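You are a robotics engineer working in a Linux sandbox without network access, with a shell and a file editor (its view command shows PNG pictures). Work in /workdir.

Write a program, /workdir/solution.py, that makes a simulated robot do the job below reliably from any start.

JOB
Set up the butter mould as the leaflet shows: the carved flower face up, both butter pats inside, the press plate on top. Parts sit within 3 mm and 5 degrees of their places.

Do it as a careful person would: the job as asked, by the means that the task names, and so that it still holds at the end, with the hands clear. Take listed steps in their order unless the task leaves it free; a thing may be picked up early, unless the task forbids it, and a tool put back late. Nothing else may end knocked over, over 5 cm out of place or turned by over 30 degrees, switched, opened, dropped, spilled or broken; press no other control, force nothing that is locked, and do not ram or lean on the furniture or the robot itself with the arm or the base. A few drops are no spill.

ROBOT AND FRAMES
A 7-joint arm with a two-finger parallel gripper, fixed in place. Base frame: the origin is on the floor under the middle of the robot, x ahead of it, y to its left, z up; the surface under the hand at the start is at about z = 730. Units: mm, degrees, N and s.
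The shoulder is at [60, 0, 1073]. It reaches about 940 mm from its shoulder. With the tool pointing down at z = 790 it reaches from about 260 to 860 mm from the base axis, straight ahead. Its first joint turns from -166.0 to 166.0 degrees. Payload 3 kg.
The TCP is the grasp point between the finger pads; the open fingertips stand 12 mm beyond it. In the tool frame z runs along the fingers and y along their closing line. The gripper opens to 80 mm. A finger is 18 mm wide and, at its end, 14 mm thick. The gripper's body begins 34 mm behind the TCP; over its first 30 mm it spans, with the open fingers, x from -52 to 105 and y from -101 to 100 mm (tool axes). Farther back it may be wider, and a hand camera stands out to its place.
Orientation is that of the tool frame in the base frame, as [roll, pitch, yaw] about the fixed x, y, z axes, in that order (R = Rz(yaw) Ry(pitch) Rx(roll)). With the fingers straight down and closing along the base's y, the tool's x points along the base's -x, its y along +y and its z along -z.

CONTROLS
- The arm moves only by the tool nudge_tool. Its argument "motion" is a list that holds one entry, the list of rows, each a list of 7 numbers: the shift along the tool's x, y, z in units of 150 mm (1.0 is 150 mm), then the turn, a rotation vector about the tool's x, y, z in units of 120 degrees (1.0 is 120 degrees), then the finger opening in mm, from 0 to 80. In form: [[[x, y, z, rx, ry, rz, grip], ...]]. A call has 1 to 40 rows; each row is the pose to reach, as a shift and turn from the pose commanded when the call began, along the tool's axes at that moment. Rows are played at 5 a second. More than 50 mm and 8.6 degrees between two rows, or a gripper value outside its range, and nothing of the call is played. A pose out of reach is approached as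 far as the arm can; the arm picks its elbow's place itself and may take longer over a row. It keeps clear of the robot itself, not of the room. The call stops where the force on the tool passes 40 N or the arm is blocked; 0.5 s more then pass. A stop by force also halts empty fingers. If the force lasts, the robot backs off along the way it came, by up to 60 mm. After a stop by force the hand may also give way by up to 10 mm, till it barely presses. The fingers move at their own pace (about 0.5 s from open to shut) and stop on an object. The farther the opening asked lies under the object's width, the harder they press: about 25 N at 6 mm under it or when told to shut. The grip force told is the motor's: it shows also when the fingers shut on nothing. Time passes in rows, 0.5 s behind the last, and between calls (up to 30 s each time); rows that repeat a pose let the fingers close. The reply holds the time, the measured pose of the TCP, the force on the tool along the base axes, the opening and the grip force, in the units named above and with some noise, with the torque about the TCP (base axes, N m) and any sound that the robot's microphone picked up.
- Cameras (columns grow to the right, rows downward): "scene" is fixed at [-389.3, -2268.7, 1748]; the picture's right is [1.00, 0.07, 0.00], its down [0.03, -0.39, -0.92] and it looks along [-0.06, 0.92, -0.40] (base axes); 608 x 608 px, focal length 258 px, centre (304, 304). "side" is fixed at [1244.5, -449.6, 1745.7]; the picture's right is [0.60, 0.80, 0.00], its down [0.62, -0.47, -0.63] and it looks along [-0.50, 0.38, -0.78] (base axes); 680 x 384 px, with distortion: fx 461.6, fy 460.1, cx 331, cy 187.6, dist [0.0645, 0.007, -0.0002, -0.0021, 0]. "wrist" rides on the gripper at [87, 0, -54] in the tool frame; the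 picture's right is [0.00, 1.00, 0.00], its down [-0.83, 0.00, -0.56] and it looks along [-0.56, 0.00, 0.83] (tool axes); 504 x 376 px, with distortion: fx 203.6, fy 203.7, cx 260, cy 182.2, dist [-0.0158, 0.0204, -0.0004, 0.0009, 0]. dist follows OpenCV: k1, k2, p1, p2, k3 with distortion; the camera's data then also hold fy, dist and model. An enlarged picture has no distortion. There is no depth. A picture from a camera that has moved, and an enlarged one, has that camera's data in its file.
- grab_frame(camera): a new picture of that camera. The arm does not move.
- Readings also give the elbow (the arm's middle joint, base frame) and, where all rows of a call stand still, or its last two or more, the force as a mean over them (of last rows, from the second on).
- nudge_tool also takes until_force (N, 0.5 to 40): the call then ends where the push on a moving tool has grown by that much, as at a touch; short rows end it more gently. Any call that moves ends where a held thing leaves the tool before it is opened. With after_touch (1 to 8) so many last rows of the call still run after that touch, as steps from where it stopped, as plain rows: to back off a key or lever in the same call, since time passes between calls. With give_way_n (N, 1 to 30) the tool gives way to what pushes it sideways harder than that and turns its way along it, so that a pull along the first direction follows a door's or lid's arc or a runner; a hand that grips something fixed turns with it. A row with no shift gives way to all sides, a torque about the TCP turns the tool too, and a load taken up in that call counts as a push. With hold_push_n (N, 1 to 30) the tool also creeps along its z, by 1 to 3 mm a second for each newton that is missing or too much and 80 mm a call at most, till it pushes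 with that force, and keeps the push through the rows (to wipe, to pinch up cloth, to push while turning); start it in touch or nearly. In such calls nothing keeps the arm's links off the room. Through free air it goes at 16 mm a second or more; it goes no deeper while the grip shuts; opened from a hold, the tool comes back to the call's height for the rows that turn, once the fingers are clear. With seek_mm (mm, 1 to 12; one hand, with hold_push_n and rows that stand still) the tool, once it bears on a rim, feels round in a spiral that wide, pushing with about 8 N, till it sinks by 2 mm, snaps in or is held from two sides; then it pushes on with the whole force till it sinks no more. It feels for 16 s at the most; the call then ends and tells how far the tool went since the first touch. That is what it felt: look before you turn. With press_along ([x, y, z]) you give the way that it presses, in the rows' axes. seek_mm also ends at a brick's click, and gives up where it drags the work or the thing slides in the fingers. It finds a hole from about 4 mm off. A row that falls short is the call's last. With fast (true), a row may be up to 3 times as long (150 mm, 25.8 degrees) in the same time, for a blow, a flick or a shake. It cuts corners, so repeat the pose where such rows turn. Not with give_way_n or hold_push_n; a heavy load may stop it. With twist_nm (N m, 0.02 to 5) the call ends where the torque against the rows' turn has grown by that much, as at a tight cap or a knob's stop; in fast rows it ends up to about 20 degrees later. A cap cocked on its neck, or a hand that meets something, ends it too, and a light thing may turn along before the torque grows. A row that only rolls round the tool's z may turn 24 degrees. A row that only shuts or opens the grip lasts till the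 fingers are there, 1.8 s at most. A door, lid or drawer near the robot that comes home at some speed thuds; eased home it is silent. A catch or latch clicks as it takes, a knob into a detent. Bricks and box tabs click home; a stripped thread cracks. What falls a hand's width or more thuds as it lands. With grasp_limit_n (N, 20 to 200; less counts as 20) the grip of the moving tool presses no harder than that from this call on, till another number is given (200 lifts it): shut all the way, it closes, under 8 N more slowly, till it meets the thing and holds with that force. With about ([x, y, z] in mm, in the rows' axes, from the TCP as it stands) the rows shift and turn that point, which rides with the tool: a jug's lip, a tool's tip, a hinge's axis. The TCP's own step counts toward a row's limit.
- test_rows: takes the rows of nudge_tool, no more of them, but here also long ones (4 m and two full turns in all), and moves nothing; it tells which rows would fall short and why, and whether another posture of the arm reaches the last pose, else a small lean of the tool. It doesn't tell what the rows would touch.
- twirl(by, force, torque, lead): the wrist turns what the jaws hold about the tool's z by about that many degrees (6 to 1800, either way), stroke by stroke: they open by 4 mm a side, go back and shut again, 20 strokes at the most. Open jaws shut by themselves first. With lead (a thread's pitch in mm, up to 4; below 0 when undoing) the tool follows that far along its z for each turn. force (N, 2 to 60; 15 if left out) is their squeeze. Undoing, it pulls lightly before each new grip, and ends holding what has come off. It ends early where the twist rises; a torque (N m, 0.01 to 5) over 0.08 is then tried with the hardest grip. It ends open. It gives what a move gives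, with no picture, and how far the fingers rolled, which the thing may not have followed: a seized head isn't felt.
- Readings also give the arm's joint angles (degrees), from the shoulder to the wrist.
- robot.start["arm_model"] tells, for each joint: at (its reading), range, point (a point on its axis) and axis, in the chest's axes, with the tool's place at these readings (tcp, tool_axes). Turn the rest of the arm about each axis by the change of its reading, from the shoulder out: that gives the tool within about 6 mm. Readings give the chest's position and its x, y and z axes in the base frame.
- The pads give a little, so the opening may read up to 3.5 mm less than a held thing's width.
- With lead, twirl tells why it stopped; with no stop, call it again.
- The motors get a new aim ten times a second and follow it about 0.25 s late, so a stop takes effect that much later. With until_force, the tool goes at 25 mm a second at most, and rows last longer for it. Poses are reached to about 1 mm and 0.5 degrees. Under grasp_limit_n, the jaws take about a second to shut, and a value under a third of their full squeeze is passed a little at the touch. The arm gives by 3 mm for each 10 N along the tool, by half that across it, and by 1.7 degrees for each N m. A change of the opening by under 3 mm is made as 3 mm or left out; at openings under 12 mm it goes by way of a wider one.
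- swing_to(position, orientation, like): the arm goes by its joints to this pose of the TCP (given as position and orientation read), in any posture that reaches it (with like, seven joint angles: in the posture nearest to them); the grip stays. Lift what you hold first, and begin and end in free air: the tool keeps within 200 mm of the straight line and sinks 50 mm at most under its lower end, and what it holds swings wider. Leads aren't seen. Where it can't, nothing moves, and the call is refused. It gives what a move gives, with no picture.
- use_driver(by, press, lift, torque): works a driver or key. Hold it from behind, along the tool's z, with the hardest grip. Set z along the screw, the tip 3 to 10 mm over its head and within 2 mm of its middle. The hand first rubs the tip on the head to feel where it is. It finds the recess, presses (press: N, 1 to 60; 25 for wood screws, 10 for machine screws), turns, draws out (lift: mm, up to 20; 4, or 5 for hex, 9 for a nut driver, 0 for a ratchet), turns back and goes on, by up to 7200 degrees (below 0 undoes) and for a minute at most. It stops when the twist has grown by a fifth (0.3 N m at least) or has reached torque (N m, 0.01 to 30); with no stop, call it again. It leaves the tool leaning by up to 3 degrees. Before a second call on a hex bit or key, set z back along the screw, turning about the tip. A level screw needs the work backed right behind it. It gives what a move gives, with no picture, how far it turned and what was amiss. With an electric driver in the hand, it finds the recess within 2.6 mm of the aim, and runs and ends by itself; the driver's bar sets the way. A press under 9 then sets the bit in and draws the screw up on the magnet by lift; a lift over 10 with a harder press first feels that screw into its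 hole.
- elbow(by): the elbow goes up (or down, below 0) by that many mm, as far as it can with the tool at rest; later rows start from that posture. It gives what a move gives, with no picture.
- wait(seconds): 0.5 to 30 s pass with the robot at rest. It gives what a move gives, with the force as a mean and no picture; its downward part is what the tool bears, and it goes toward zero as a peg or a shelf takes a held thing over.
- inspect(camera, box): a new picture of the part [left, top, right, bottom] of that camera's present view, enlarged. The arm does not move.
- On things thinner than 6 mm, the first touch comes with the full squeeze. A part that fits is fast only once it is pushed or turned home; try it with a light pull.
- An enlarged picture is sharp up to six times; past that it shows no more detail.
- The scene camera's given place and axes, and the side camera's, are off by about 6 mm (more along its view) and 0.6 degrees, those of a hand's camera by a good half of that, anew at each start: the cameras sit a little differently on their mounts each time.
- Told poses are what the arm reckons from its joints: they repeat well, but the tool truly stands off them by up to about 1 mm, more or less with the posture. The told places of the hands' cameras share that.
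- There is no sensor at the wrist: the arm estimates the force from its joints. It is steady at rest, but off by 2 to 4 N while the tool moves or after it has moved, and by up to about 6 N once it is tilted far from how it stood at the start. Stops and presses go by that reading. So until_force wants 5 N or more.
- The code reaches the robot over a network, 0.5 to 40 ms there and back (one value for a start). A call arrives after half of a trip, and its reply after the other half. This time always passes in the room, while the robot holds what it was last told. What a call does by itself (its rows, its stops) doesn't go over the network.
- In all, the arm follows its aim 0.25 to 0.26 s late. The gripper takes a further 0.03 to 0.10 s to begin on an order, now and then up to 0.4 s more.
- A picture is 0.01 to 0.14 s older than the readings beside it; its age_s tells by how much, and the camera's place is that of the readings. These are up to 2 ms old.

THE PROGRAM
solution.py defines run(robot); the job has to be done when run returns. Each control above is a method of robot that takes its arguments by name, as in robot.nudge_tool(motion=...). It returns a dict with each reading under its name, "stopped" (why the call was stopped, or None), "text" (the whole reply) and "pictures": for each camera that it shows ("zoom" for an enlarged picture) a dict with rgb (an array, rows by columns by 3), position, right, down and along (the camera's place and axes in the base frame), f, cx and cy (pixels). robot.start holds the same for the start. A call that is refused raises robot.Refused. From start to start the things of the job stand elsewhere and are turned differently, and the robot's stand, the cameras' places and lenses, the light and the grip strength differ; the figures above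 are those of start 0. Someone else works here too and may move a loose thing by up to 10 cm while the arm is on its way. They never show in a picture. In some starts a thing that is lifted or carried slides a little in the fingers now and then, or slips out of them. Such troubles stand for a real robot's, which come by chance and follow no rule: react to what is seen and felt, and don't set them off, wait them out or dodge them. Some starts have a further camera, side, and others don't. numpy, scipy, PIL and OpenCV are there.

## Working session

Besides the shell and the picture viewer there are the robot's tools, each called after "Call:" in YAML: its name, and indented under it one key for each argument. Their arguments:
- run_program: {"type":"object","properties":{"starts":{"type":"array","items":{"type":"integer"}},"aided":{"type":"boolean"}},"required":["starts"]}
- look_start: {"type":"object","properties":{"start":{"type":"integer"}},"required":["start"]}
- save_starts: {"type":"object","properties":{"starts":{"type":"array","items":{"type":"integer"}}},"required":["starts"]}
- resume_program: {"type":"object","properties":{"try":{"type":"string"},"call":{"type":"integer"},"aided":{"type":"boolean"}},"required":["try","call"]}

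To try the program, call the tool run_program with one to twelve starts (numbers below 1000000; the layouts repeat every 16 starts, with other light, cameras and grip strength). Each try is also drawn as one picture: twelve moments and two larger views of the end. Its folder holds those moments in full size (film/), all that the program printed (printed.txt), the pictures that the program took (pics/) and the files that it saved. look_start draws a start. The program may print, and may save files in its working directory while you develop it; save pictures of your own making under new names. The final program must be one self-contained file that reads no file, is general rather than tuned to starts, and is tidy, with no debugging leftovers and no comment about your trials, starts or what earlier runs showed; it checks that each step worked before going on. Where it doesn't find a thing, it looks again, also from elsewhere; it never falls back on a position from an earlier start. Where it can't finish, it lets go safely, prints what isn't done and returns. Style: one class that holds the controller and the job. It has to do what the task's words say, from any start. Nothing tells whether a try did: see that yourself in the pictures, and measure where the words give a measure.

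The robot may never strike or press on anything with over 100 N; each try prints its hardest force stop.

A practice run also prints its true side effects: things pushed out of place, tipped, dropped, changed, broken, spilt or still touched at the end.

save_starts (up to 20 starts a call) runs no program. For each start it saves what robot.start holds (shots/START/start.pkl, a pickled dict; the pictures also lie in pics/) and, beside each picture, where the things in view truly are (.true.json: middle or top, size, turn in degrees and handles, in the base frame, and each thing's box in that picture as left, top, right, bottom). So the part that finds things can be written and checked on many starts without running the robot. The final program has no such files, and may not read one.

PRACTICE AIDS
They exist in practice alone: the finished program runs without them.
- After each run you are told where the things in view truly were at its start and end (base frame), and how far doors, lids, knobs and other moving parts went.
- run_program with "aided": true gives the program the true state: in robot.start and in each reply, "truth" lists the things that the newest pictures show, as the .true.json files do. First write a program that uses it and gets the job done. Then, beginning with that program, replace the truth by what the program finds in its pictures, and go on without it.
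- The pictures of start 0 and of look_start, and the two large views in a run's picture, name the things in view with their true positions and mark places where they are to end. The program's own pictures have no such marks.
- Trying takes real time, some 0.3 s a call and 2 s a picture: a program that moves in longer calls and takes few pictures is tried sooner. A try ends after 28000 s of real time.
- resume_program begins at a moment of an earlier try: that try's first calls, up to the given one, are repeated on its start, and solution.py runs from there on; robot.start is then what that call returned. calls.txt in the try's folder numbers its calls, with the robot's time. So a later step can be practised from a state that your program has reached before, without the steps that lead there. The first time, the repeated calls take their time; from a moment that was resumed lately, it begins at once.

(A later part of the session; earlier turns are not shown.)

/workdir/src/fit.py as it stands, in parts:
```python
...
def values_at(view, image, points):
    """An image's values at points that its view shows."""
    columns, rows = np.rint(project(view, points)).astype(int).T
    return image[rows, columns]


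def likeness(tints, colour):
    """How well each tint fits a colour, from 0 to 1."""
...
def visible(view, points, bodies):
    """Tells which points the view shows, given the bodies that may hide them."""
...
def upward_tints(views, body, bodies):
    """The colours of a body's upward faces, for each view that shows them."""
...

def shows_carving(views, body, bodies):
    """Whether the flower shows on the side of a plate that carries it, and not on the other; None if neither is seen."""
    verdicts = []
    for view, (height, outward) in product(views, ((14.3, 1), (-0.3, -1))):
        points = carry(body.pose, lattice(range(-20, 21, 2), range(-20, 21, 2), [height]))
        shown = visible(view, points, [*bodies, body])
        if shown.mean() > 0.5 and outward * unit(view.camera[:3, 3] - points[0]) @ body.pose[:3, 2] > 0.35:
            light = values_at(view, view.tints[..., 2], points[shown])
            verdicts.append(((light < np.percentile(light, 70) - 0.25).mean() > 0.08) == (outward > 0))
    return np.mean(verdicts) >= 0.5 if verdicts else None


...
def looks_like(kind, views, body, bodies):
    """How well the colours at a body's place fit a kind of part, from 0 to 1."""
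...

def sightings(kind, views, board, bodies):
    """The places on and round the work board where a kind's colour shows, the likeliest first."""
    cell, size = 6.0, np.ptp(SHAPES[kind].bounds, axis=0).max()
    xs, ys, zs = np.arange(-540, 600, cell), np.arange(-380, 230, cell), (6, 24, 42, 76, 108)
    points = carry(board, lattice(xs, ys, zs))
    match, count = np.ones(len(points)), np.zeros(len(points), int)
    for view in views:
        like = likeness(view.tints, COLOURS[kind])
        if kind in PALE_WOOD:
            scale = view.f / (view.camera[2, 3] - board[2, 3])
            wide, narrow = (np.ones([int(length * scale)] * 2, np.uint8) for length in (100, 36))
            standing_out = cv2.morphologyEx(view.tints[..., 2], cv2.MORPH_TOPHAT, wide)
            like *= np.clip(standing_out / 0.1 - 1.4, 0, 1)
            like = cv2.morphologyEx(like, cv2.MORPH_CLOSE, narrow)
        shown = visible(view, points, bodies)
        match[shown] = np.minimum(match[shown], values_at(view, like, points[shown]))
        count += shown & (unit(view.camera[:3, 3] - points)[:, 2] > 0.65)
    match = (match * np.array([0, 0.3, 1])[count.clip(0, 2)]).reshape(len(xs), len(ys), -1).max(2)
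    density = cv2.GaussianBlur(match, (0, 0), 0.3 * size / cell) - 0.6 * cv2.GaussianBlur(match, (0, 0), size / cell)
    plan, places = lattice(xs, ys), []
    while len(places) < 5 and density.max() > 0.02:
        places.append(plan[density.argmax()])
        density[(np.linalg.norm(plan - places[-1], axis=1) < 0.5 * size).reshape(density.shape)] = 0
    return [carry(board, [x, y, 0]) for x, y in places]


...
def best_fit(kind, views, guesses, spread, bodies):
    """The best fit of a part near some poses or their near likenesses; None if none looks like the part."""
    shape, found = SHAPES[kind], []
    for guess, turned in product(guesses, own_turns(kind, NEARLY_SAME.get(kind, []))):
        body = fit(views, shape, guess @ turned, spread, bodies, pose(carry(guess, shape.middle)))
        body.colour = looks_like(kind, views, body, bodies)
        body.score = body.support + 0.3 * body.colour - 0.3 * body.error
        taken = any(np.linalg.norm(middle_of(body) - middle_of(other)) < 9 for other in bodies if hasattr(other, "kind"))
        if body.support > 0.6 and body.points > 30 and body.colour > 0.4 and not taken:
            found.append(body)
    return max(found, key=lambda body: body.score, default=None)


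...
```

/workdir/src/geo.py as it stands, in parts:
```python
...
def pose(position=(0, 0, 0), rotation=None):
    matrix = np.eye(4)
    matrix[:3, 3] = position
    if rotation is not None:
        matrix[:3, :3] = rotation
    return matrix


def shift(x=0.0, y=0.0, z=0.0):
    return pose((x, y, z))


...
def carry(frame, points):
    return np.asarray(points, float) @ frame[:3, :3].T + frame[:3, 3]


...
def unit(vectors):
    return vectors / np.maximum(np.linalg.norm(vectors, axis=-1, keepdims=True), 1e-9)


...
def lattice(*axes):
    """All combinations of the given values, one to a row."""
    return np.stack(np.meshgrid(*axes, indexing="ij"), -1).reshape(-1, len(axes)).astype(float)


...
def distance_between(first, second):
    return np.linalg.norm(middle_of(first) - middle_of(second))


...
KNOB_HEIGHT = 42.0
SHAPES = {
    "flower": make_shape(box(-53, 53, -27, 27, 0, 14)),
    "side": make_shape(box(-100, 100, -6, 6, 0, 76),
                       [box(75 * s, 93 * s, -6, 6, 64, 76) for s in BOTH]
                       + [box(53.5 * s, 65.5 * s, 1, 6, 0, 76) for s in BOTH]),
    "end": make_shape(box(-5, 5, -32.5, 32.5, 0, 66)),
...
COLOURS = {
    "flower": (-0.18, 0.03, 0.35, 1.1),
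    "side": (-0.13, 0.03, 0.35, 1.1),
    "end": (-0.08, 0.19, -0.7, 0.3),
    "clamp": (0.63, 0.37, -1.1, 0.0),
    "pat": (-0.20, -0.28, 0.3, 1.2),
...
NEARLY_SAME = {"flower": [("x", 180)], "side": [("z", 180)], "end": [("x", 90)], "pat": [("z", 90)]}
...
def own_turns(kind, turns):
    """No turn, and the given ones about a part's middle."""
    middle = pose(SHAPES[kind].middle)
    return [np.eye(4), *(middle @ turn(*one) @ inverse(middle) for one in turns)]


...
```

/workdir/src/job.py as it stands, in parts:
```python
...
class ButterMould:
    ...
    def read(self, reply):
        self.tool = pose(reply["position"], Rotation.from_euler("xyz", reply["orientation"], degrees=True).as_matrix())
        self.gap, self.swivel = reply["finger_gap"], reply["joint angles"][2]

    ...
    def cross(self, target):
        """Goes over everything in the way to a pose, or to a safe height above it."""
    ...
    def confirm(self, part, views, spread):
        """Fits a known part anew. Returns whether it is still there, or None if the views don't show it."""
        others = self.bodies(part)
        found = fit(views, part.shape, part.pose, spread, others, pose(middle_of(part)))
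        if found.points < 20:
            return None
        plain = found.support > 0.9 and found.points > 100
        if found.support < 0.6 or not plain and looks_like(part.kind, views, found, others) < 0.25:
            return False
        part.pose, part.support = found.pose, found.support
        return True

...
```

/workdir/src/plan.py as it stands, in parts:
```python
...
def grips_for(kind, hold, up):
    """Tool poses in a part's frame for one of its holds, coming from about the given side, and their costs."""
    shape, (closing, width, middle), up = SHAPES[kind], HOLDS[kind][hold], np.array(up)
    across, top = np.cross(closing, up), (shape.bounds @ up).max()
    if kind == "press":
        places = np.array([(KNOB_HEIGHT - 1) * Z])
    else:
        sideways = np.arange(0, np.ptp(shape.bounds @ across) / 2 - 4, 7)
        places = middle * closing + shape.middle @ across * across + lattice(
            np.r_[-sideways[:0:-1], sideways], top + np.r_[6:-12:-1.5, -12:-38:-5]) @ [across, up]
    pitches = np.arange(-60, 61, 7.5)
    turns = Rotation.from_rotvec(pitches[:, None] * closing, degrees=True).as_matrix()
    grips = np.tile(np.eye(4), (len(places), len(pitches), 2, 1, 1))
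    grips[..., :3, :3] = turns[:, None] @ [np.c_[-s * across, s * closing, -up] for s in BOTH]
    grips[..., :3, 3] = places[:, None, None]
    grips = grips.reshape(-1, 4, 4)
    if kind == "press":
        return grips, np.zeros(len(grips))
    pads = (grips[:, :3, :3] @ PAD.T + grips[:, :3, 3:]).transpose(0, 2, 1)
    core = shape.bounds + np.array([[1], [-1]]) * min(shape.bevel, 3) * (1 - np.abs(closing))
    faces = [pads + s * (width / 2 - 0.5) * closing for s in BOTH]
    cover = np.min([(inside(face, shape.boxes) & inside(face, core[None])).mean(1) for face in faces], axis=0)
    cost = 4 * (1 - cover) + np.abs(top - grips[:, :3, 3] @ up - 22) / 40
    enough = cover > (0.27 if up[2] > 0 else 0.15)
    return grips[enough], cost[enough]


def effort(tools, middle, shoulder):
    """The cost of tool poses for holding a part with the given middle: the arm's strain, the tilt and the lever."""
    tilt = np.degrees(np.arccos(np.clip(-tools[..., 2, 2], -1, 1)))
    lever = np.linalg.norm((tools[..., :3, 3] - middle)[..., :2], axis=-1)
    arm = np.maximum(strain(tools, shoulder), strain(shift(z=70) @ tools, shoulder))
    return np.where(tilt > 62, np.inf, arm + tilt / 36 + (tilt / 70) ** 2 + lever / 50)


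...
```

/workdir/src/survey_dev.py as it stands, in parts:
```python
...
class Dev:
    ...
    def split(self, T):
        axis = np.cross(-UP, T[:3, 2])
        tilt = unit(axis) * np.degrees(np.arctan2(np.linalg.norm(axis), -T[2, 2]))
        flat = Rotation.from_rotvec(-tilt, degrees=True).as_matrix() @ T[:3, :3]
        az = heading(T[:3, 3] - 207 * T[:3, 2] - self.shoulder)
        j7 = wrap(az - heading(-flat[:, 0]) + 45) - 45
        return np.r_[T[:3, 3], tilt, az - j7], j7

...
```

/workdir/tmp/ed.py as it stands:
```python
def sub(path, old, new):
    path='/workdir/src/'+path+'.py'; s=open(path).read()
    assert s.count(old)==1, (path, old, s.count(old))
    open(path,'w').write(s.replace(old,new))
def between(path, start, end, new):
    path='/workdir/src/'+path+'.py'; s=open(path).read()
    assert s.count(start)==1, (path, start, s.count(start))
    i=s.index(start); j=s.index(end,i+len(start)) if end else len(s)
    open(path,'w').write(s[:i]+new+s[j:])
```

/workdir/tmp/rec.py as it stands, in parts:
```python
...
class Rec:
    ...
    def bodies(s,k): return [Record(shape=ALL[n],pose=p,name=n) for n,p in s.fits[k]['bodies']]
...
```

```bash
cd /workdir && sed -n 381,713p src/job.py; cat src/dev.py
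```

```text
                break
        else:
            raise RuntimeError("the mould was not found")
        for part in self.parts:
            if self.on_mould(part) and (part.seat is None or not self.seated(HIDDEN_BY.get(part.kind))):
                self.check_part(part, views)

    def check_part(self, part, views):
        """Measures a part that was put in its seat, and notes whether it sits there."""
        place, others = part.pose, self.bodies(part)
        there = self.confirm(part, views, (2, 2, 1.5, 2, 2, 2))
        if there is False or there and part.support < 0.75:
            found = identify(part.kind, views, [place], (6, 6, 6, 7, 7, 6), others)
            if found and (not there or found.support > max(part.support + 0.05, 0.82)):
                part.pose, part.support = found.pose, found.support
            elif not there:
                self.forget(part)
        self.note_seat(part)

    def see_grip(self, view):
        """Measures how the held part lies in the hand."""
        part, others = self.held, self.bodies(self.held)
        shape, spreads = part.shape, np.array([(1.2, 0.6, 1.2, 0.4, 1.2, 0.4), (6, 0.6, 6, 0.4, 10, 0.4)])
        if part.kind == "press":
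            spreads[:, [3, 5]] = 1.5
        if part.kind == "pat":
            spreads[0, 3:5] = 0.03
            give = np.abs(self.grip[1, :3]) * (self.width - self.gap - 0.3) / 2
            shape = make_shape(shape.bounds + [give, -give], bevel=shape.bevel)
        fits = [fit([view], shape, self.tool @ self.grip, spread, others, self.tool) for spread in spreads]
        found = fits[1] if fits[1].support > fits[0].support + 0.05 else fits[0]
        if found.support < 0.5:
            raise RuntimeError(f"the {NAMES[part.kind]} could not be made out in the hand")
        part.pose, self.grip = found.pose, inverse(self.tool) @ found.pose

    def true_seat(self, kind, seat, view):
        """A seat's pose, fitted to the side boards where a view shows them."""
        nominal = self.sole.pose @ STEPS[kind][seat]
        if kind in ("flower", "side"):
            return nominal
        along = [STEPS[kind][seat][0, 3]] if kind in ("end", "clamp") else [-59.5, 59.5]
        meant, seen = [], []
        for board in self.seated("side"):
            found = fit([view], board.shape, board.pose, (0.7, 0.7, 0.3, 0.5, 0.1, 0.3), self.bodies(board))
            if found.points > 60 and found.support < 0.45:
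                raise RuntimeError("a side board is out of place")
            points = [(x * STEPS["side"][board.seat][0, 0], 0, 76) for x in along]
            meant += list(carry(board.pose, points))
            seen += list(carry(found.pose, points))
        meant, seen = (np.array(points)[:, :2] @ [1, 1j] for points in (meant, seen))
        angle = np.angle(np.vdot(meant - meant.mean(), seen - seen.mean()), deg=True)
        return (shift(seen.mean().real, seen.mean().imag) @ turn("z", angle)
                @ shift(-meant.mean().real, -meant.mean().imag) @ nominal)

    def see_work(self, seat):
        """Measures the held part and its seat in one picture. Returns the seat's pose, or None if the mould has gone."""
        self.held.pose = self.tool @ self.grip
        view = self.look(self.held, self.sole)
        self.see_grip(view)
        return self.true_seat(self.held.kind, seat, view) if self.see_mould([view]) else None

    def seek_mould(self):
        """Looks for the mould from higher up, with a part in the hand."""
        views = []
        self.rise(80, stride=15)
        for back in (0, 90):
            self.cross(pose(-back * unit((self.aim[:3, 3] - self.shoulder) * [1, 1, 0])) @ self.aim)
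            self.held.pose = self.tool @ self.grip
            views.append(self.look())
        if not self.see_mould(views, far=True):
            raise RuntimeError("the mould is no longer where it was")

    # ------------------------------------------------------------ taking and putting down

    def plan(self, part, targets):
        return plan_transfer(part, targets, self.ground(part), self.shoulder, self.lens)

    def look_closely(self, part, tool):
        """Measures a part from above a pose of the tool."""
        self.opening = 80.0
        self.travel(shift(z=corners_of(part)[:, 2].max() + 55 - tool[2, 3]) @ tool)
        views = [self.look(part)]
        if not self.confirm(part, views, (4, 4, 2, 3, 3, 3)):
            self.lose(part, "is no longer where it was")
        if part.kind in NEARLY_SQUARE and not part.racked and not self.on_mould(part):
            found = best_fit(part.kind, views, [part.pose], (1.5, 1.5, 1, 1, 1, 1), self.bodies(part))
            part.pose = found.pose if found else part.pose
        self.level(part, views)

    def pick(self, part, plan, targets):
        """Looks at a part from close by, takes it and lifts it. Returns the plan as carried out, if one is left."""
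        name = NAMES[part.kind]
        for _ in range(3):
            self.look_closely(part, plan.tool)
            earlier, plan = plan, self.plan(part, targets)
            if not plan:
                return None
            if (apart(earlier.tool, plan.tool) < (25, 20)).all():
                break
        away = way_out(plan.tool[:3, 1])
        above = pose((corners_of(part)[:, 2].max() + 30 - plan.tool[2, 3]) * away) @ plan.tool
        if apart(earlier.tool, plan.tool)[1] > 20:
            self.cross(above)
        self.set_opening(plan.opening)
        if self.feel(above, plan.tool):
            raise RuntimeError(f"the hand met something on its way to the {name}")
        self.set_opening(plan.width - (SOFT_SQUEEZE if part.kind == "pat" else FIRM_SQUEEZE))
        if not -4 < self.gap - plan.width < 3:
            self.set_opening(plan.opening)
            raise RuntimeError(f"the fingers missed the {name}")
        self.grip = from_step(to_step(inverse(self.tool) @ plan.tool) * [1, 0, 1, 0, 1, 0]) @ inverse(plan.grip)
        self.held, self.width, part.racked = part, plan.width, False
        self.move(pose(18 * away) @ self.aim, stride=4)
        return plan

    def let_go(self, opening):
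        """Opens the fingers and draws them up and away from the part."""
        part, self.held = self.held, None
        part.pose = self.tool @ self.grip
        self.set_opening(opening)
        self.rise(corners_of(part)[:, 2].max() + 20 - self.aim[2, 3])
        self.opening = 80.0
        self.rise(45, stride=15)

    def set_down(self, target, release):
        """Stands the held part on a free spot and checks that it stays there."""
        part = self.held
        self.travel(shift(z=25) @ target @ inverse(self.grip))
        part.pose = self.tool @ self.grip
        self.see_grip(self.look(part))
        self.feel(*(shift(z=height) @ target @ inverse(self.grip) for height in (15, -5)))
        self.let_go(release)
        part.aside = True
        if not self.confirm(part, [self.look(part)], (4, 4, 3, 3, 3, 4)):
            self.lose(part, "did not stay where it was put")

    def carry_aside(self, part, stances):
        """Takes a part to a free spot in one of some stances. Returns whether there was a way."""
        targets = handy_places(part, stances, self.ground(part), self.shoulder, self.lens)
        plan = self.plan(part, targets)
        plan = plan and self.pick(part, plan, targets)
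        if plan:
            self.set_down(plan.target, plan.release)
        return plan is not None

    def slide(self, part, target=None):
        """Slides a low part with the fingertips, to a target or into the open. Returns whether there was a way."""
        for looked in (False, True):
            plan = plan_slide(part, self.ground(part), self.shoulder, self.lens, target)
            if not plan:
                return False
            if not looked:
                self.look_closely(part, plan.way[0])
        self.set_opening(plan.opening)
        if self.feel(*(shift(z=height) @ plan.way[0] for height in (25, 2.5))):
            raise RuntimeError(f"the hand met something on its way to the {NAMES[part.kind]}")
        for stretch in ([plan.way[0]] * 6, *np.array_split(plan.way, len(plan.way) // 20 + 1)):
            self.play(shift(z=self.aim[2, 3] - plan.way[0][2, 3]) @ stretch, press_along=(-self.aim[2, :3]).tolist(),
                      hold_push_n=SOFT_PUSH if part.kind == "pat" else FIRM_PUSH)
            if abs(self.tool[2, 3] - plan.way[0][2, 3]) > 6:
                break
        self.rise(20)
        self.opening = 80.0
        self.rise(50, stride=15)
        guesses = plan.moves @ part.pose
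        found = identify(part.kind, [self.look()], guesses, (8, 8, 1, 1, 1, 6), self.bodies(part))
        if not found:
            self.lose(part, "was not seen after sliding it")
        part.pose = found.pose
        return True

    def make_way(self, part):
        """Brings a part that can't go straight to its seat one step nearer to that."""
        choices = [] if part.aside and upright(part) else [[np.eye(4)]]
        if not upright(part):
            choices += [next_stances(part)] * (len(next_stances(part)) > 1) + [[stance_of(part)]] * (not part.aside)
        if any(self.carry_aside(part, stances) for stances in choices) or self.slide(part):
            return
        for other in sorted(self.loose(*STEPS), key=lambda other: distance_between(part, other)):
            if 0 < distance_between(part, other) < 170 and not other.racked and not other.aside:
                if self.carry_aside(other, [stance_of(other)]) or self.slide(other):
                    return
        raise RuntimeError(f"there is no way to take the {NAMES[part.kind]}")

    def free_hand(self):
        """Puts down what is held, or opens the fingers a little, and lifts the hand."""
        part = self.held
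        if not part:
            self.set_opening(min(self.gap + 8, 80))
            self.rise(max(TABLE_HEIGHT + 170 - self.aim[2, 3], 5), stride=10)
            return
        part.pose = self.tool @ self.grip
        ground = self.ground(part)
        places = spare_places(part, [stance_of(part)], ground, self.shoulder)
        plan = best_placing(part.shape, inverse(self.grip)[None], 0, self.width, places, with_margins(ground),
                            self.shoulder, self.lens)
        if np.isfinite(plan.cost):
            self.set_down(plan.target, plan.release)
        else:
            self.feel(shift(z=TABLE_HEIGHT - self.aim[2, 3]) @ self.aim)
            self.let_go(min(self.width + 8, 80))

    # ------------------------------------------------------------ building

    def seat_targets(self, kind, seat):
        lift = shift(z=PAT_FALL if kind == "pat" else 0)
        return [lift @ self.sole.pose @ STEPS[kind][seat] @ turned for turned in alike(kind)]

    def choose(self, kind):
        """The next part of a kind, its seat and the plan to take it there, such that the other is served well too."""
        loose, seats = self.loose(kind), self.open_seats(kind)
        if not loose:
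            raise RuntimeError(f"a {NAMES[kind]} was not found")
        plans = {(index, seat): self.plan(part, self.seat_targets(kind, seat)) if upright(part) else None
                 for (index, part), seat in product(enumerate(loose), seats)}
        costs = {pair: plan.cost if plan else 100 for pair, plan in plans.items()}
        pairs = min((list(enumerate(order)) for order in permutations(seats, len(loose))),
                    key=lambda pairs: sum(costs[pair] for pair in pairs))
        index, seat = min(pairs, key=lambda pair: (not self.on_mould(loose[pair[0]]), costs[pair]))
        return loose[index], seat, plans[index, seat]

    def insert(self, plan, seat):
        """Works the held part into its seat and lowers it; backs out and tries anew where it catches."""
        part, kind = self.held, self.held.kind
        turned = min(alike(kind), key=lambda turned: apart(self.sole.pose @ STEPS[kind][seat] @ turned, plan.target)[1])
        place = None
        for attempt in range(6):
            way = [at @ turned for at in way_in(kind, attempt)]
            above = shift(z=max(32 - ENTRIES[kind][1][0][1], 12)) @ way[0]
            if place is None:
                self.cross(self.sole.pose @ STEPS[kind][seat] @ above @ inverse(self.grip))
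                place = self.see_work(seat)
            if place is None:
                self.seek_mould()
                continue
            for at in (above, way[0]):
                if place is not None and not self.feel(place @ at @ inverse(self.grip)):
                    place = self.see_work(seat)
            if place is not None and not self.feel(*(place @ at @ inverse(self.grip) for at in way), force=2 * TOUCH):
                place = self.see_work(seat)
                if place is not None and (apart(place @ way[-1], part.pose) < 2.8).all() and self.lower(place @ turned, plan.release):
                    return
            self.rise(max((self.sole.pose @ STEPS[kind][seat] @ above)[2, 3] - (self.aim @ self.grip)[2, 3], 3), stride=4)
        raise RuntimeError(f"the {NAMES[kind]} would not go in")

    def lower(self, place, release):
        """Lowers the held part to a place, a pat as far as the fingers can follow. Returns whether it got there."""
        if self.held.kind == "pat":
            tool = levelled(place, place[:3, 3]) @ inverse(self.grip)
            ground = widened(self.ground(self.held), 1)
            goal = shift(z=1.5 - headroom(ground, tool, hand_points(release, self.lens))) @ tool
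            self.feel(goal)
        else:
            goal = shift(z=place[2, 3] - (self.aim @ self.grip)[2, 3]) @ self.aim
            self.feel(shift(z=-3) @ goal)
        return self.tool[2, 3] - goal[2, 3] < 2.5

    def check_placed(self, part, seat):
        """Looks from two sides whether a part sits in its seat."""
        part.pose = self.seat_pose(part, seat)
        views = [self.look(self.sole, part)]
        self.face(middle_of(part), posture(self.aim, self.shoulder).roll * 0.5 - 40, 230, 20)
        views.append(self.look(self.sole, part))
        self.see_mould(views)
        self.check_part(part, views)
        if part.seat is None:
            raise RuntimeError(f"the {NAMES[part.kind]} does not sit in its place")

    def advance(self, kind):
        """Puts one more part of a kind in its place, or makes way for that."""
        for part, seat in product(self.loose(kind), self.open_seats(kind)):
            place = self.seat_pose(part, seat)
            sunk = kind == "pat" and abs(middle_of(part)[2] - carry(place, part.shape.middle)[2]) < 2.5
            if sunk and upright(part) and self.misfit(part, seat)[0] < 29 and self.slide(part, place):
                return self.check_placed(part, seat)
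        for part in self.loose(*STEPS):
            if part.kind != kind and self.on_mould(part):
                return self.make_way(part)
        part, seat, plan = self.choose(kind)
        plan = plan and self.pick(part, plan, self.seat_targets(kind, seat))
        if not plan:
            return self.make_way(part)
        self.insert(plan, seat)
        self.let_go(plan.release)
        return self.check_placed(part, seat)

    def undone(self):
        return [kind for kind in STEPS if self.open_seats(kind)]

    def build(self, near):
        """Takes stock, does the steps that are left and looks the result over."""
        if not self.sole:
            self.find_leaflet(self.find_mould() + self.survey())
        else:
            self.check_mould()
            self.survey(near)
        for _ in range(30):
            if not self.undone():
                return self.check_mould()
            self.advance(self.undone()[0])
        raise RuntimeError("the work makes no headway")

    def work(self):
        """Does the job, going on after setbacks, and leaves the hand empty and clear."""
        near = self.tool[:3, 3]
        for _ in range(PATIENCE):
            try:
                if self.held or self.aim[2, 3] < TABLE_HEIGHT + 165:
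                    self.free_hand()
                self.build(near)
                if not self.undone():
                    break
            except (RuntimeError, self.robot.Refused) as setback:
                print(f"Setback: {setback}.")
                near = self.tool[:3, 3]
        self.withdraw()
        if self.undone():
            print("Not done:", ", ".join(NAMES[kind] for kind in self.undone()))
        else:
            print("The butter mould is set up.")

    def withdraw(self):
        for _ in range(3):
            try:
                self.free_hand()
                if not self.held:
                    return
            except (RuntimeError, self.robot.Refused) as setback:
                print(f"Setback: {setback}.")


def run(robot):
    ButterMould(robot).work()


# ================================================================ development logging
import pickle, time, traceback
np.set_printoptions(precision=2, suppress=True, linewidth=220)
_log = open("log.txt", "w")
_rec = dict(views=[], fits=[])
def LOG(*a):
    print(*a, file=_log, flush=True)
_names = {id(v): k for k, v in SHAPES.items()}
_names.update({id(SOLE): "sole", id(LEAFLET): "leaflet", id(LEAFLET_ZONE): "zone", id(WORK_BOARD): "board"})
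_fit = fit
_job = None
def rel(T):
    return to_step(inverse(_job.sole.pose) @ T) if _job.sole else to_step(T)
def fit(views, shape, expected, spread, bodies, frame=None):
    r = _fit(views, shape, expected, spread, bodies, frame)
    ids = [v.id for v in views]
    name = _names.get(id(shape), "mould")
    _rec["fits"].append(dict(views=ids, name=name, pose=r.pose.copy(), expected=expected.copy(), support=r.support, spread=spread,
                             shape=dict(vars(shape)) if name == "mould" and len(_rec["fits"]) < 3000 else None,
                             frame=frame, bodies=[(_names.get(id(b.shape)), b.pose.copy()) for b in bodies]))
    LOG(f"      fit#{len(_rec['fits'])-1}", name, "v", ids if len(ids) < 5 else f"{ids[0]}..{ids[-1]}", *([] if name == "mould" else [rel(r.pose)]), "d", to_step(inverse(expected) @ r.pose), f"s={r.support:.2f} e={r.error:.2f} n={r.points}")
    return r
def _wrap(name, show):
    f = getattr(ButterMould, name)
    def g(self, *a, **k):
        if name not in ("plan", "misfit", "see_work"):
            LOG(f"> {name}", *[x if isinstance(x, (str, int, float)) else getattr(x, "kind", "") for x in a], f"t={self.time:.0f} call={_calls[0]} cpu={time.process_time() - _t0:.0f}")
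        try:
            r = f(self, *a, **k)
        except Exception as e:
            LOG(f"! {name}: {e!r}")
            raise
        t = show and show(self, a, r)
        if t: LOG(f"< {name}", t)
        return r
    setattr(ButterMould, name, g)
def _plan(p):
    return "none" if not p else f"cost={p.cost:.2f} grip={to_step(p.grip @ pose(rotation=DOWN))} w={p.width} open={p.opening} rel={p.release} target={rel(p.target)}"
for _n, _s in dict(find_mould=lambda s, a, r: f"{to_step(s.sole.pose)} E={to_step(s.mount_error)} tint={s.sole_tint} board={rel(s.board.pose)}",
                   survey=lambda s, a, r: "".join(f"\n   {p.kind} {rel(p.pose)} seat={p.seat} racked={p.racked}" for p in s.parts),
                   discover=lambda s, a, r: f"{r}" + (f" {rel(s.parts[-1].pose)} s={s.parts[-1].support:.2f} c={s.parts[-1].colour:.2f}" if r else ""),
                   plan=lambda s, a, r: _plan(r), pick=lambda s, a, r: f"gap={s.gap} at {to_step(a[0].pose)}", insert=lambda s, a, r: f"held at {rel(s.tool @ s.grip)}",
                   see_work=lambda s, a, r: f"seat {None if r is None else rel(r)} grip {to_step(inverse(s.grip) @ pose(rotation=DOWN))}",
                   lower=lambda s, a, r: f"{r} {rel(s.tool @ s.grip)}", misfit=lambda s, a, r: f"{a[0].kind} {r}" if r[0] < 15 else "",
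                   let_go=None, advance=None, build=None, make_way=None, carry_aside=lambda s, a, r: f"{r}", slide=lambda s, a, r: f"{r} {rel(a[0].pose)}",
                   set_down=None, free_hand=None, check_mould=None, seek_mould=None, check_placed=None).items():
    _wrap(_n, _s)
_read = ButterMould.read
def read(self, reply):
    _read(self, reply); self.time = reply["time"]; self.reply = reply
ButterMould.read = read
_play = ButterMould.play
def play(self, path, **limits):
    try:
        return _play(self, path, **limits)
    finally:
        r = self.reply; p = posture(self.tool, self.shoulder)
        LOG("    play", len(path), *[k[0] for k in limits], rel(self.tool)[:3], "err", to_step(inverse(path[-1]) @ self.tool)[:3], f"gap={self.gap} g={r['grasp_force']} F={r['contact_force']} str={p.stretch:.0f} J={[round(j) for j in r['joint angles']]}", (r["stopped"] or "")[:60],
            *[l[:100] for l in r["text"].split("\n") if any(w in l for w in ("sound", "heard", "thud", "reach", "microphone"))])
ButterMould.play = play
_view_of = ButterMould.view_of
def view_of(self, picture):
    v = _view_of(self, picture); v.id = len(_rec["views"])
    d = dict(picture); d["rgb"] = cv2.imencode(".png", d["rgb"])[1]
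    _rec["views"].append(dict(d, tool=self.tool, gap=self.gap, joints=self.reply["joint angles"]))
    return v
ButterMould.view_of = view_of
_calls = [0]
def _counted(robot):
    def count(f):
        def g(**k):
            _calls[0] += 1
            return f(**k)
        return g
    return Record(start=robot.start, Refused=robot.Refused, **{n: count(getattr(robot, n)) for n in ("nudge_tool", "inspect", "elbow", "wait")})
_build = ButterMould.build
def build(self, near):
    _rec.setdefault("states", {})[_calls[0]] = pickle.dumps({k: v for k, v in vars(self).items() if k not in ("robot", "reply")})
    return _build(self, near)
ButterMould.build = build
_t0 = time.process_time()
def run(robot):
    global _job, PATIENCE
    PATIENCE = 5
    _job = ButterMould(_counted(robot))
    try:
        _job.work()
    except Exception as e:
        LOG(traceback.format_exc()); print("CRASHED", repr(e))
    _rec.update(E=_job.mount_error, tint=_job.sole_tint, sole=_job.sole and _job.sole.pose, mount=_job.mount, board=_job.board and _job.board.pose)
    pickle.dump(_rec, open("rec.pkl", "wb"))
    print("views", len(_rec["views"]), f"cpu {time.process_time() - _t0:.0f}")
```

```bash
cd /workdir && cat tmp/ed.py; cat tmp/t23.py; cat tmp/drop.py; cat tmp/brief.sh; ls; ls runs 2>/dev/null | tail -30
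```

```text
def sub(path, old, new):
    path='/workdir/src/'+path+'.py'; s=open(path).read()
    assert s.count(old)==1, (path, old, s.count(old))
    open(path,'w').write(s.replace(old,new))
def between(path, start, end, new):
    path='/workdir/src/'+path+'.py'; s=open(path).read()
    assert s.count(start)==1, (path, start, s.count(start))
    i=s.index(start); j=s.index(end,i+len(start)) if end else len(s)
    open(path,'w').write(s[:i]+new+s[j:])
# drop, then mock recovery up to the point where the kind's step is complete
exec(open('/workdir/tmp/drop.py').read().split("if __name__=='__main__':\n    for kind")[0])
def tl(T): return np.degrees(np.arccos(np.clip(-T[2,2],-1,1)))
def mock(J,steps):
    def pick(p,plan,targets): J.held=p; p.racked=False; J.last=plan; return plan
    def note(p,t,what):
        pl=J.last; steps.append('%s>%s c%.0f t%.0f/%.0f'%(p.kind[:2],what,pl.cost,tl(pl.tool),tl(t@pl.grip)))
    def set_down(t,r):
        p,J.held=J.held,None; note(p,t,''.join(a for v,a in zip(upward_axis(t),'xyz') if v)); p.pose=t; p.aside=True; p.seat=None
    def slide(p,target=None):
        sl=plan_slide(p,J.ground(p),sh,lens,target)
        if sl:
            p.pose=sl.moves[-1]@p.pose; steps.append('slide '+p.kind[:2]); 
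            if target is not None: p.pose=target
        return sl is not None
    def insert(plan,seat): note(J.held,plan.target,'seat')
    def let_go(o): J.held=None
    def check_placed(p,seat): p.pose=J.sole.pose@STEPS[p.kind][seat]; p.seat=seat
    vars(J).update(pick=pick,set_down=set_down,slide=slide,insert=insert,let_go=let_go,check_placed=check_placed)
def trial(J,kind):
    steps=[]; mock(J,steps); order=list(STEPS)
    for _ in range(9):
        if not J.undone() or order.index(J.undone()[0])>order.index(kind): return True,steps
        try: J.advance(J.undone()[0])
        except RuntimeError as e: return False,steps
    return False,steps
if __name__=='__main__':
    ns=range(int(sys.argv[2]),int(sys.argv[3])) if len(sys.argv)==4 else map(int,sys.argv[2].split(','))
    ns=list(ns)
    for kind in sys.argv[1].split(','):
      for n in ns:
        J,part=scene(n,kind)
        if not J or part.racked or part.seat is not None: continue
        d=describe(J,part); t=time.time(); ok,steps=trial(J,kind)
        print(n,'OK  ' if ok else 'FAIL',d,'|'.join(steps)[:110],'%.0fs'%(time.time()-t),flush=True)
# my own rough physics model of a drop, to get plausible resting poses for planner tests
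exec(open('/workdir/tmp/t9.py').read().split("if __name__")[0])
import mujoco
def geoms(boxes,dens=600):
    return ''.join('<geom type="box" pos="%g %g %g" size="%g %g %g" density="%g"/>'%(*b.mean(0)/1e3,*(b[1]-b[0])/2e3,dens) for b in boxes)
def attr(T):
    q=Rotation.from_matrix(T[:3,:3]).as_quat(); return 'pos="%g %g %g" quat="%g %g %g %g"'%(*T[:3,3]/1e3,q[3],*q[:3])
RACKS=[box(-380,380,-140,140,-10,0),box(-800,490,-425,400,-40,-10),box(-325,-185,3,107,0,2),box(-343,-237,-99,-51,0,2)]
RACKS+=[box(-325,-185,a,b,0,16) for a,b in((3,20),(34,76),(90,107))]+[box(a,b,-99,-51,0,16) for a,b in((-343,-324),(-312,-268),(-256,-237))]
def settle(J,part,vel):
    xml='<mujoco><option timestep="0.001" cone="elliptic"/><default><geom friction="0.6" solref="0.006 0.7"/></default><worldbody>'
    xml+='<body %s>%s</body><body %s>%s</body>'%(attr(J.board.pose),geoms(np.array(RACKS)),attr(J.leaflet.pose),geoms(J.leaflet.shape.boxes[:1]))
    xml+='<body %s>%s</body>'%(attr(J.sole.pose),geoms(SOLE.boxes))
    free=[p for p in J.parts if p is part]
    for p in J.parts:
        g=geoms(p.shape.boxes[:-1] if p.kind=='press' else p.shape.boxes)+('<geom type="ellipsoid" pos="0 0 .042" size=".016 .016 .013" density="600"/>' if p.kind=='press' else '')
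        xml+='<body %s>%s%s</body>'%(attr(p.pose),'<freejoint/>'*(p is part),g)
    m=mujoco.MjModel.from_xml_string(xml+'</worldbody></mujoco>'); d=mujoco.MjData(m)
    i=0; d.qvel[6*i:6*i+6]=vel
    for _ in range(2500): mujoco.mj_step(m,d)
    for i,p in enumerate(free):
        q=d.qpos[7*i:7*i+7]; T=pose(q[:3]*1e3,Rotation.from_quat([*q[4:7],q[3]]).as_matrix())
        if p is part or (apart(T,p.pose)>(3,4)).any():
            p.pose=T; p.seat=None; p.racked=False
            for slot in RACK_SLOTS.get(p.kind,[]):
                e=inverse(J.board.pose@slot)@T
                if np.linalg.norm(e[:3,3]*[.2,1,1] if p.kind=='side' else e[:3,3]*[1,.3,1])<4 and e[2,2]>.95: p.racked=True
    for p in J.parts:
        if p.seat is None: J.note_seat(p)
_plans={}
def scene(n,kind,where=None):
    rng=np.random.default_rng(n); J=mkjob(n%16); M=J.sole.pose
    if len(J.parts)<10: return None,None
    for k in STEPS:
        if k==kind: break
        for seat,p in enumerate(J.loose(k)): p.pose=M@STEPS[k][seat]; p.seat=seat; p.racked=False
    ps=J.loose(kind); rng.shuffle(ps)
    if len(ps)>1 and rng.random()<.5:
        seat=int(rng.integers(2)); ps[1].pose=M@STEPS[kind][seat]; ps[1].seat=seat; ps[1].racked=False
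    part=ps[0]; seat=rng.choice(J.open_seats(kind)); goal=min((M@STEPS[kind][seat]@t for t in alike(kind)),key=lambda T:apart(T,part.pose)[1])
    way=np.array([shift(*(s*(goal[:3,3]-part.pose[:3,3]))*[1,1,0])@part.pose@from_step(s*to_step(inverse(part.pose)@goal)*[0,0,0,0,0,1]) for s in np.linspace(0,1,40)])
    g=widened(J.ground(part),20); np.maximum(g.heights,54,out=g.heights)
    lift=18-headroom(g,way,part.shape.skin).min()
    u=rng.random(); where=where or ('lift' if u<.3 else 'way' if u<.9 else 'seat')
    vel=np.r_[0,0,0,rng.normal(0,.6,3)]
    if where=='lift': T=shift(z=rng.uniform(15,lift))@way[0]
    else:
        T=shift(z=lift)@way[rng.integers(40) if where=='way' else -1]
        if where=='way': vel[:3]=0.125*unit(way[-1,:3,3]-way[0,:3,3])
    part.pose=shift(z=-10)@T; vel[2]=-.3
    settle(J,part,vel); J.where=where
    return J,part
def describe(J,p):
    up=upward_axis(p.pose); return '%s up%s tilt%.0f at%s%s'%(p.kind,''.join('-+'[int(v>0)]+a for v,a in zip(up,'xyz') if v),np.degrees(np.arccos(min(1,up@p.pose[2,:3]))),carry(inverse(J.sole.pose),middle_of(p)).round().astype(int),' RACK' if p.racked else ' SEATED' if p.seat is not None else '')
if __name__=='__main__':
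    for kind in sys.argv[1].split(','):
        for n in range(int(sys.argv[2]),int(sys.argv[3])):
            J,part=scene(n,kind)
            if J: print(n,J.where,describe(J,part),flush=True)
#!/bin/bash
grep -v "^    play\|^      fit" /workdir/runs/$1/log.txt | cut -c1-${2:-170} | grep -v "^> discover\|^< plan\|^> let_go\|^> lower\|^> insert\|^> pick\|^< insert\|^! advance\|^! build"
build.sh
old
pics
runs
shots
solution.py
src
start0
tmp
008_start13
008_start2
008_start3
008_start6
009_start6
009_start7
011_start7
012_start7
013_start6
013_start7
014_start10
015_start7
016_start7
017_start10
017_start4
017_start6
017_start7
018_start12
018_start18
018_start26
018_start5
019_start12
020_start12
021_start12
022_start12
023_start11
023_start14
023_start4
023_start8
023_start9
```

```bash
cd /workdir && cat tmp/lib.py; cat tmp/rec.py; cat tmp/st.py; cat tmp/t9.py
```

```text
import sys,time,pickle; sys.path[:0]=['/workdir/tmp']
for _f in ('geo','fit','plan'):
    try: exec(compile(open(f'/workdir/src/{_f}.py').read(),f'/workdir/src/{_f}.py','exec'))
    except FileNotFoundError: pass
from data import views as loadviews
from show import mont
from truth import things, sole as truesole
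np.set_printoptions(precision=2,suppress=True,linewidth=200)
def mk(c,E=np.eye(4),ref=0):
    told=camera_pose(c); rgb=c['rgb'].astype(np.float32)
    b=hand_boxes(c['gap'],np.zeros(3))[:-1]+[[-1.5],[1.5]]
    l=np.log(cv2.GaussianBlur(rgb,(0,0),1.2)+4)
    return Record(told=told,camera=told@E,f=c['f'],centre=np.array([c['cx'],c['cy']])-.5,rgb=c['rgb'],name=c.get('name'),
       hand=Record(pose=c['tool'],shape=Record(boxes=b,bounds=np.array([b[:,0].min(0),b[:,1].max(0)]))),
       image=cv2.GaussianBlur(rgb,(0,0),0.9),tints=np.dstack([l[...,0]-l[...,1],l[...,2]-l[...,1],l[...,1]])-ref)
def draw(v,items,bodies=(),im=None,col=(0,255,0)):
    im=v.rgb.copy() if im is None else im
    for b in items:
        l=outline(v,b.shape,b.pose,b.pose,[o for o in bodies if o is not b])
        for a in l.pixels: cv2.circle(im,tuple(int(x*8) for x in a),6,col,-1,cv2.LINE_AA,3)
    return im
KIND={'carved flower plate':'flower','grooved side board':'side','dark end board':'end','red clamp':'clamp','butter pat':'pat','knobbed press plate':'press','butter mould sole':'sole'}
def trueparts(s):
    out=[]
    for t in things(s):
        if t['name'] in KIND:
            k=KIND[t['name']]; out.append((k,shift(*t['centre'])@turn('z',t['yaw'])@shift(z=-t['size'][2]/2),t['tilt']))
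    return out
exec(open('/workdir/tmp/lib.py').read())
ALL=dict(SHAPES,sole=SOLE,leaflet=LEAFLET,zone=LEAFLET_ZONE,board=WORK_BOARD)
class Rec:
        s.d=pickle.load(open(f'/workdir/runs/{path}/rec.pkl','rb')); s.fits=s.d['fits']; s.cache={}
    def view(s,i):
        if i not in s.cache:
            c=dict(s.d['views'][i]); c['rgb']=cv2.imdecode(c['rgb'],1); s.cache[i]=mk(c,s.d['E'],s.d['tint']); s.cache[i].id=i
        return s.cache[i]
    def shape(s,k): f=s.fits[k]; return Record(**f['shape']) if f.get('shape') else ALL[f['name']]
    def bodies(s,k): return [Record(shape=ALL[n],pose=p,name=n) for n,p in s.fits[k]['bodies']]
    def showfit(s,k,which='pose',others=False):
        f=s.fits[k]; out=[]
        for i in f['views'][-3:]:
            v=s.view(i); im=draw(v,[Record(shape=s.shape(k),pose=f[which])],s.bodies(k))
            if others: im=draw(v,[b for b in s.bodies(k) if b.name not in('zone','board','leaflet')],s.bodies(k)+[Record(shape=s.shape(k),pose=f[which])],im,(255,0,255))
            out.append(im)
        return out
if __name__=='__main__':
    r=Rec(sys.argv[1]); ims=[]
    for a in sys.argv[3:]:
        if a[0]=='v': ims.append(r.view(int(a[1:])).rgb)
        elif a[0]=='e': ims+=r.showfit(int(a[1:]),'expected')
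        elif a[0]=='o': ims+=r.showfit(int(a[1:]),'pose',True)
        else: ims+=r.showfit(int(a))
    mont([i[::-1,::-1] for i in ims],int(sys.argv[2]),'/workdir/tmp/a.png')
exec(open('/workdir/tmp/rec.py').read().split("if __name__")[0])
exec(compile(open('/workdir/src/job.py').read(),'/workdir/src/job.py','exec'))
def state(run,call=None):
    b=Rec(run); S=b.d['states']; call=max(S) if call is None else call
    J=ButterMould.__new__(ButterMould); vars(J).update(pickle.loads(S[call]))
    for p in J.parts: p.shape=SHAPES[p.kind]
    return b,J
from lib import *
exec(open('src/job.py').read())
sh=np.array([60,0,1073.]); lens=(87.,0.,-54.)
def mkjob(s):
    p,a=truesole(s); M=pose(p)@turn('z',a); B=M@shift(y=10)
    parts=[Record(kind=k,shape=SHAPES[k],pose=T,racked=k in("side","end"),seat=None,aside=False) for k,T,_ in trueparts(s) if k!='sole']
    J=ButterMould.__new__(ButterMould); J.board=Record(shape=WORK_BOARD,pose=B); J.sole=Record(shape=SOLE,pose=M); J.parts=parts; J.shoulder=sh; J.lens=lens
    J.leaflet=Record(shape=LEAFLET,pose=B@LEAFLET_PLACE); J.held=None
    return J
if __name__=='__main__':
  for s in map(int,sys.argv[1:]):
    J=mkjob(s); M=J.sole.pose
    print('start',s,len(J.parts))
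    for k in STEPS:
        while J.open_seats(k):
            t=time.time()
            try: part,seat,p=J.choose(k)
            except RuntimeError as e: print('   ',e); break
            if not p:
                t1=time.time(); tg=handy_places(part,[np.eye(4)],J.ground(part),sh,lens); q=J.plan(part,tg); t2=time.time()
                sl=plan_slide(part,J.ground(part),sh,lens)
                print('   ',k,seat,'NO PLAN at',to_step(inverse(M)@part.pose),'aside',q and q.cost,'slide',sl and to_step(inverse(M)@(sl.moves[-1]@part.pose)),'%.1f %.1f %.1fs'%(t1-t,t2-t1,time.time()-t2))
                if q: part.pose=q.target; part.racked=False; continue
                if sl: part.pose=(sl.moves[-1]@part.pose); continue
                break
            lean=apart(part.pose@p.grip,p.tool)[1]
            if p.cost>4.2 or lean>0.1 or s==0: print('   ',k,seat,'cost %.1f'%p.cost,'grip',p.grip[:3,3],'pitch %.0f'%np.degrees(np.arccos(-p.grip[2,2])),'lean %.0f'%lean,p.opening,p.release,[(int(q.roll),int(q.stretch)) for q in (posture(p.tool,sh),posture(p.target@p.grip,sh))],'%.1fs'%(time.time()-t))
            part.pose=M@STEPS[k][seat]; part.seat=seat; part.racked=False
```

```bash
cd /workdir && export OMP_NUM_THREADS=1 && cat > tmp/t30.py <<'EOF'
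exec(open('/workdir/tmp/rec.py').read().split("if __name__")[0])
import glob,os
def share(views,place,bodies):
    points = carry(place, lattice((-7, 0, 7), (-7, 0, 7), (KNOB_HEIGHT - 4, KNOB_HEIGHT + 4)))
    out=[]
    for view in views:
        t=values_at(view, view.tints, points[visible(view, points, bodies)])
        if len(t): out.append(round(float(likeness(t,COLOURS['knob']).mean()),2))
    return out
for run in ['017_start6','017_start7','018_start12','018_start18','018_start26','018_start5','023_start11','023_start14','023_start4','023_start8','023_start9']:
    r=Rec(run); res={'flower':[], 'press':[]}
    for k,f in enumerate(r.fits):
        if f['name'] in res and f['support']>0.85 and f['pose'][2,2]>0.95 and f['pose'][2,3]<790+60*(f['name']=='press') and len(res[f['name']])<8:
            vs=[r.view(i) for i in f['views']]
            res[f['name']].append((share(vs,f['pose'],r.bodies(k)), shows_carving(vs,Record(shape=SHAPES['flower'],pose=f['pose']@shift(z=2*(f['name']=='press'))),r.bodies(k))))
    for k in res:
        seen=[]
        for s in res[k]:
            if s not in seen: seen.append(s)
        print(run,k,[(a,None if b is None else int(b)) for a,b in seen][:5])
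    del r
EOF
python3 tmp/t30.py
```

```text
017_start6 flower [([0.0, 0.0, 0.0], 1), ([0.0, 0.0, 0.0, 0.0, 0.0, 0.0], 1), ([0.02], 1), ([0.06], 1), ([0.03], 1)]
017_start6 press [([0.0, 0.0, 0.0], 1), ([0.67, 0.44, 0.5], 1), ([0.66, 0.43, 0.51], 1), ([0.65, 0.43, 0.51], 1), ([0.36], 1)]
017_start7 flower [([0.0, 0.0, 0.0], 1), ([0.0, 0.0, 0.0, 0.0, 0.0], 1), ([0.01], 1), ([0.0], 1)]
017_start7 press [([0.76, 0.51, 0.66], 1), ([0.77, 0.51, 0.66], 1), ([0.79, 0.51, 0.65], 1), ([0.51, 0.67, 0.51, 0.76], 1), ([0.68], 1)]
018_start12 flower [([0.0, 0.0, 0.0], 1), ([0.0, 0.0, 0.0, 0.0, 0.0], 1), ([0.01], 1), ([0.03], 1)]
018_start12 press [([0.72, 0.68, 0.58], 1), ([0.74, 0.67, 0.58], 1), ([0.69, 0.69, 0.55, 0.72], 1), ([0.5], 1), ([0.49], 1)]
018_start18 flower [([0.0, 0.0, 0.0], 1), ([0.0, 0.01, 0.0, 0.0, 0.0], 1), ([0.0], 1), ([0.01], 1), ([], None)]
018_start18 press [([0.76, 0.68, 0.55], 1), ([0.78, 0.67, 0.56], 1), ([0.54, 0.7, 0.6, 0.77], 1), ([0.25], 1), ([0.78, 0.74, 0.57], 1)]
018_start26 flower [([0.0, 0.02, 0.01], 1), ([0.01, 0.02, 0.0, 0.03, 0.0], 1), ([0.02], 1)]
018_start26 press [([0.0, 0.01, 0.01], 1), ([0.77, 0.75, 0.52], 1), ([0.77, 0.76, 0.52], 1), ([0.69, 0.77, 0.5, 0.77], 1), ([0.6], 1)]
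018_start5 flower [([0.0, 0.0, 0.07], 1), ([0.0, 0.0, 0.08], 1), ([0.0, 0.1, 0.0, 0.07, 0.0], 1), ([0.03], 1), ([0.0], 1)]
018_start5 press [([0.73, 0.72, 0.48], 1), ([0.73, 0.7, 0.49], 1), ([0.77, 0.45, 0.73], 1), ([0.3], 1), ([0.28], 1)]
023_start11 flower [([0.0, 0.0, 0.02], 1), ([0.06, 0.03, 0.02, 0.0, 0.03, 0.0], 1), ([0.04], 1), ([0.28, 0.03], None)]
023_start11 press [([0.71, 0.49, 0.58], 1), ([0.7, 0.5, 0.61], 1), ([0.71, 0.5, 0.61], 1), ([0.45, 0.34, 0.73], 1), ([0.35], 1)]
023_start14 flower [([0.84, 0.74, 0.5], 1), ([0.87, 0.78, 0.49], 1), ([0.26, 0.09], 1), ([0.02, 0.01, 0.04, 0.0, 0.06, 0.0], 1), ([0.21], 1)]
023_start14 press [([0.83, 0.75, 0.54], 1), ([0.83, 0.76, 0.53], 1), ([0.71, 0.77, 0.54, 0.84], 1), ([0.81, 0.39, 0.72], 1), ([0.8, 0.42, 0.73], 1)]
023_start4 flower [([0.0, 0.0, 0.0], 1), ([0.0, 0.0, 0.0, 0.0, 0.0], 1), ([0.03], 1), ([0.02], 1), ([0.01], 1)]
023_start4 press [([0.76, 0.62, 0.39], 1), ([0.63, 0.61, 0.41, 0.77], 1)]
023_start8 flower [([0.0, 0.0, 0.0], 1), ([0.0, 0.0, 0.0, 0.0, 0.0], 1), ([0.01], 1), ([0.03], 1), ([0.06], 1)]
023_start8 press [([0.91, 0.6, 0.45], 1), ([0.89, 0.6, 0.45], 1), ([0.74, 0.61, 0.48, 0.9], 1), ([0.77, 0.45, 0.79], 1), ([0.78, 0.44, 0.77], 1)]
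023_start9 flower [([0.0, 0.0, 0.01], 1), ([0.0], 1), ([0.06], 1)]
023_start9 press [([0.8, 0.65, 0.49], 1), ([0.81, 0.65, 0.49], 1), ([0.79, 0.65, 0.49], 1), ([0.0, 0.0, 0.0], 1), ([0.33], 1)]
```

```bash
cd /workdir && export OMP_NUM_THREADS=1 && cat > tmp/e1.py <<'EOF'
exec(open('/workdir/tmp/ed.py').read())
between('fit','def shows_carving(','def sightings(','''def carving_agrees(views, body, bodies):
    """Whether the flower shows on the side of the plate that should carry it, and not on the other."""
    verdicts = []
    for view, (height, outward) in product(views, ((14.3, 1), (-0.3, -1))):
        points = carry(body.pose, lattice(range(-20, 21, 2), range(-20, 21, 2), [height]))
        shown = visible(view, points, [*bodies, body])
        if shown.mean() > 0.5 and outward * unit(view.camera[:3, 3] - points[0]) @ body.pose[:3, 2] > 0.35:
            light = values_at(view, view.tints[..., 2], points[shown])
            verdicts.append(((light < np.percentile(light, 70) - 0.25).mean() > 0.08) == (outward > 0))
    return 2 * sum(verdicts) >= len(verdicts)


def knob_match(views, place, bodies):
    """How well the colours fit a knob on a plate at a pose, from 0 to 1."""
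    points = carry(place, lattice((-7, 0, 7), (-7, 0, 7), (KNOB_HEIGHT - 4, KNOB_HEIGHT + 4)))
    tints = np.vstack([values_at(view, view.tints, points[visible(view, points, bodies)]) for view in views])
    return likeness(tints, COLOURS["knob"]).sum() / max(len(tints), 1)


def marks_agree(kind, views, body, bodies):
    """Tells the two plates apart, and the flower plate's two faces, by knob and carving."""
    if kind != "flower":
        return kind != "press" or knob_match(views, body.pose, bodies) > 0.25
    level = [body.pose @ turned for turned in own_turns(kind, NEARLY_SAME[kind]) if (body.pose @ turned)[2, 2] > 0.9]
    return carving_agrees(views, body, bodies) and all(knob_match(views, place, bodies) < 0.4 for place in level)


def colour_match(kind, views, body, bodies):
    """How well the colours at a body's place fit a kind of part, from 0 to 1."""
    return max((likeness(some, COLOURS[kind]).mean() for some in upward_tints(views, body, bodies)), default=0.0)


''')
between('fit','        body.colour = looks_like(','    return max(found, key','''        body.colour = colour_match(kind, views, body, bodies)
        body.score = body.support + 0.3 * body.colour - 0.3 * body.error
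        vacant = all(distance_between(body, other) > 9 for other in bodies)
        if vacant and body.support > 0.6 and body.points > 30 and body.colour > 0.4:
            found += [body] if marks_agree(kind, views, body, bodies) else []
''')
sub('job','''        if found.support < 0.6 or not plain and looks_like(part.kind, views, found, others) < 0.25:
            return False
''','''        if found.support < 0.6 or not plain and colour_match(part.kind, views, found, others) < 0.25:
            return False
        if part.kind == "flower" and not carving_agrees(views, found, others):
            return False
''')
sub('plan','(tilt / 70) ** 2','(tilt / 50) ** 4')
EOF
python3 tmp/e1.py; grep -n "UP" src/*.py | wc -l; grep -n "looks_like\|shows_" src/*.py tmp/t6.py
```

```text
14
```

```bash
cd /workdir && export OMP_NUM_THREADS=1 && cat > tmp/e2.py <<'EOF'
exec(open('/workdir/tmp/ed.py').read())
sub('plan','''        places = np.array([(KNOB_HEIGHT - 1) * Z])
''','''        places = (KNOB_HEIGHT - 1) * Z + np.outer([0, 3, -3], np.cross(closing, Z))
''')
sub('plan','''        return grips, np.zeros(len(grips))
''','''        return grips, np.linalg.norm(grips[:, :2, 3], axis=1)
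''')
EOF
python3 tmp/e2.py; (timeout 560 python3 tmp/t23.py side,end,clamp 0 24 > tmp/h1.txt 2>&1 &) ; timeout 560 python3 tmp/t23.py flower,press,pat 0 24 > tmp/h2.txt 2>&1; sleep 5; grep -c OK tmp/h1.txt tmp/h2.txt; grep -v OK tmp/h1.txt tmp/h2.txt; tail -1 tmp/h1.txt
```

```text
tmp/h1.txt:5
tmp/h2.txt:66
tmp/h1.txt:7 FAIL side up+y tilt38 at[-16 -77  28]  76s
tmp/h2.txt:14 FAIL flower up+z tilt43 at[23 82 23]  22s
tmp/h2.txt:15 FAIL flower up+y tilt44 at[90 81 24] pa>z c0 t0/0 94s
tmp/h2.txt:21 FAIL flower up+z tilt37 at[141  88  22] pa>z c0 t0/0 6s
8 OK   side up+y tilt15 at[-62  89  34] si>x c7 t23/52|si>seat c1 t8/8|si>z c6 t52/38|si>seat c1 t0/0 53s
```

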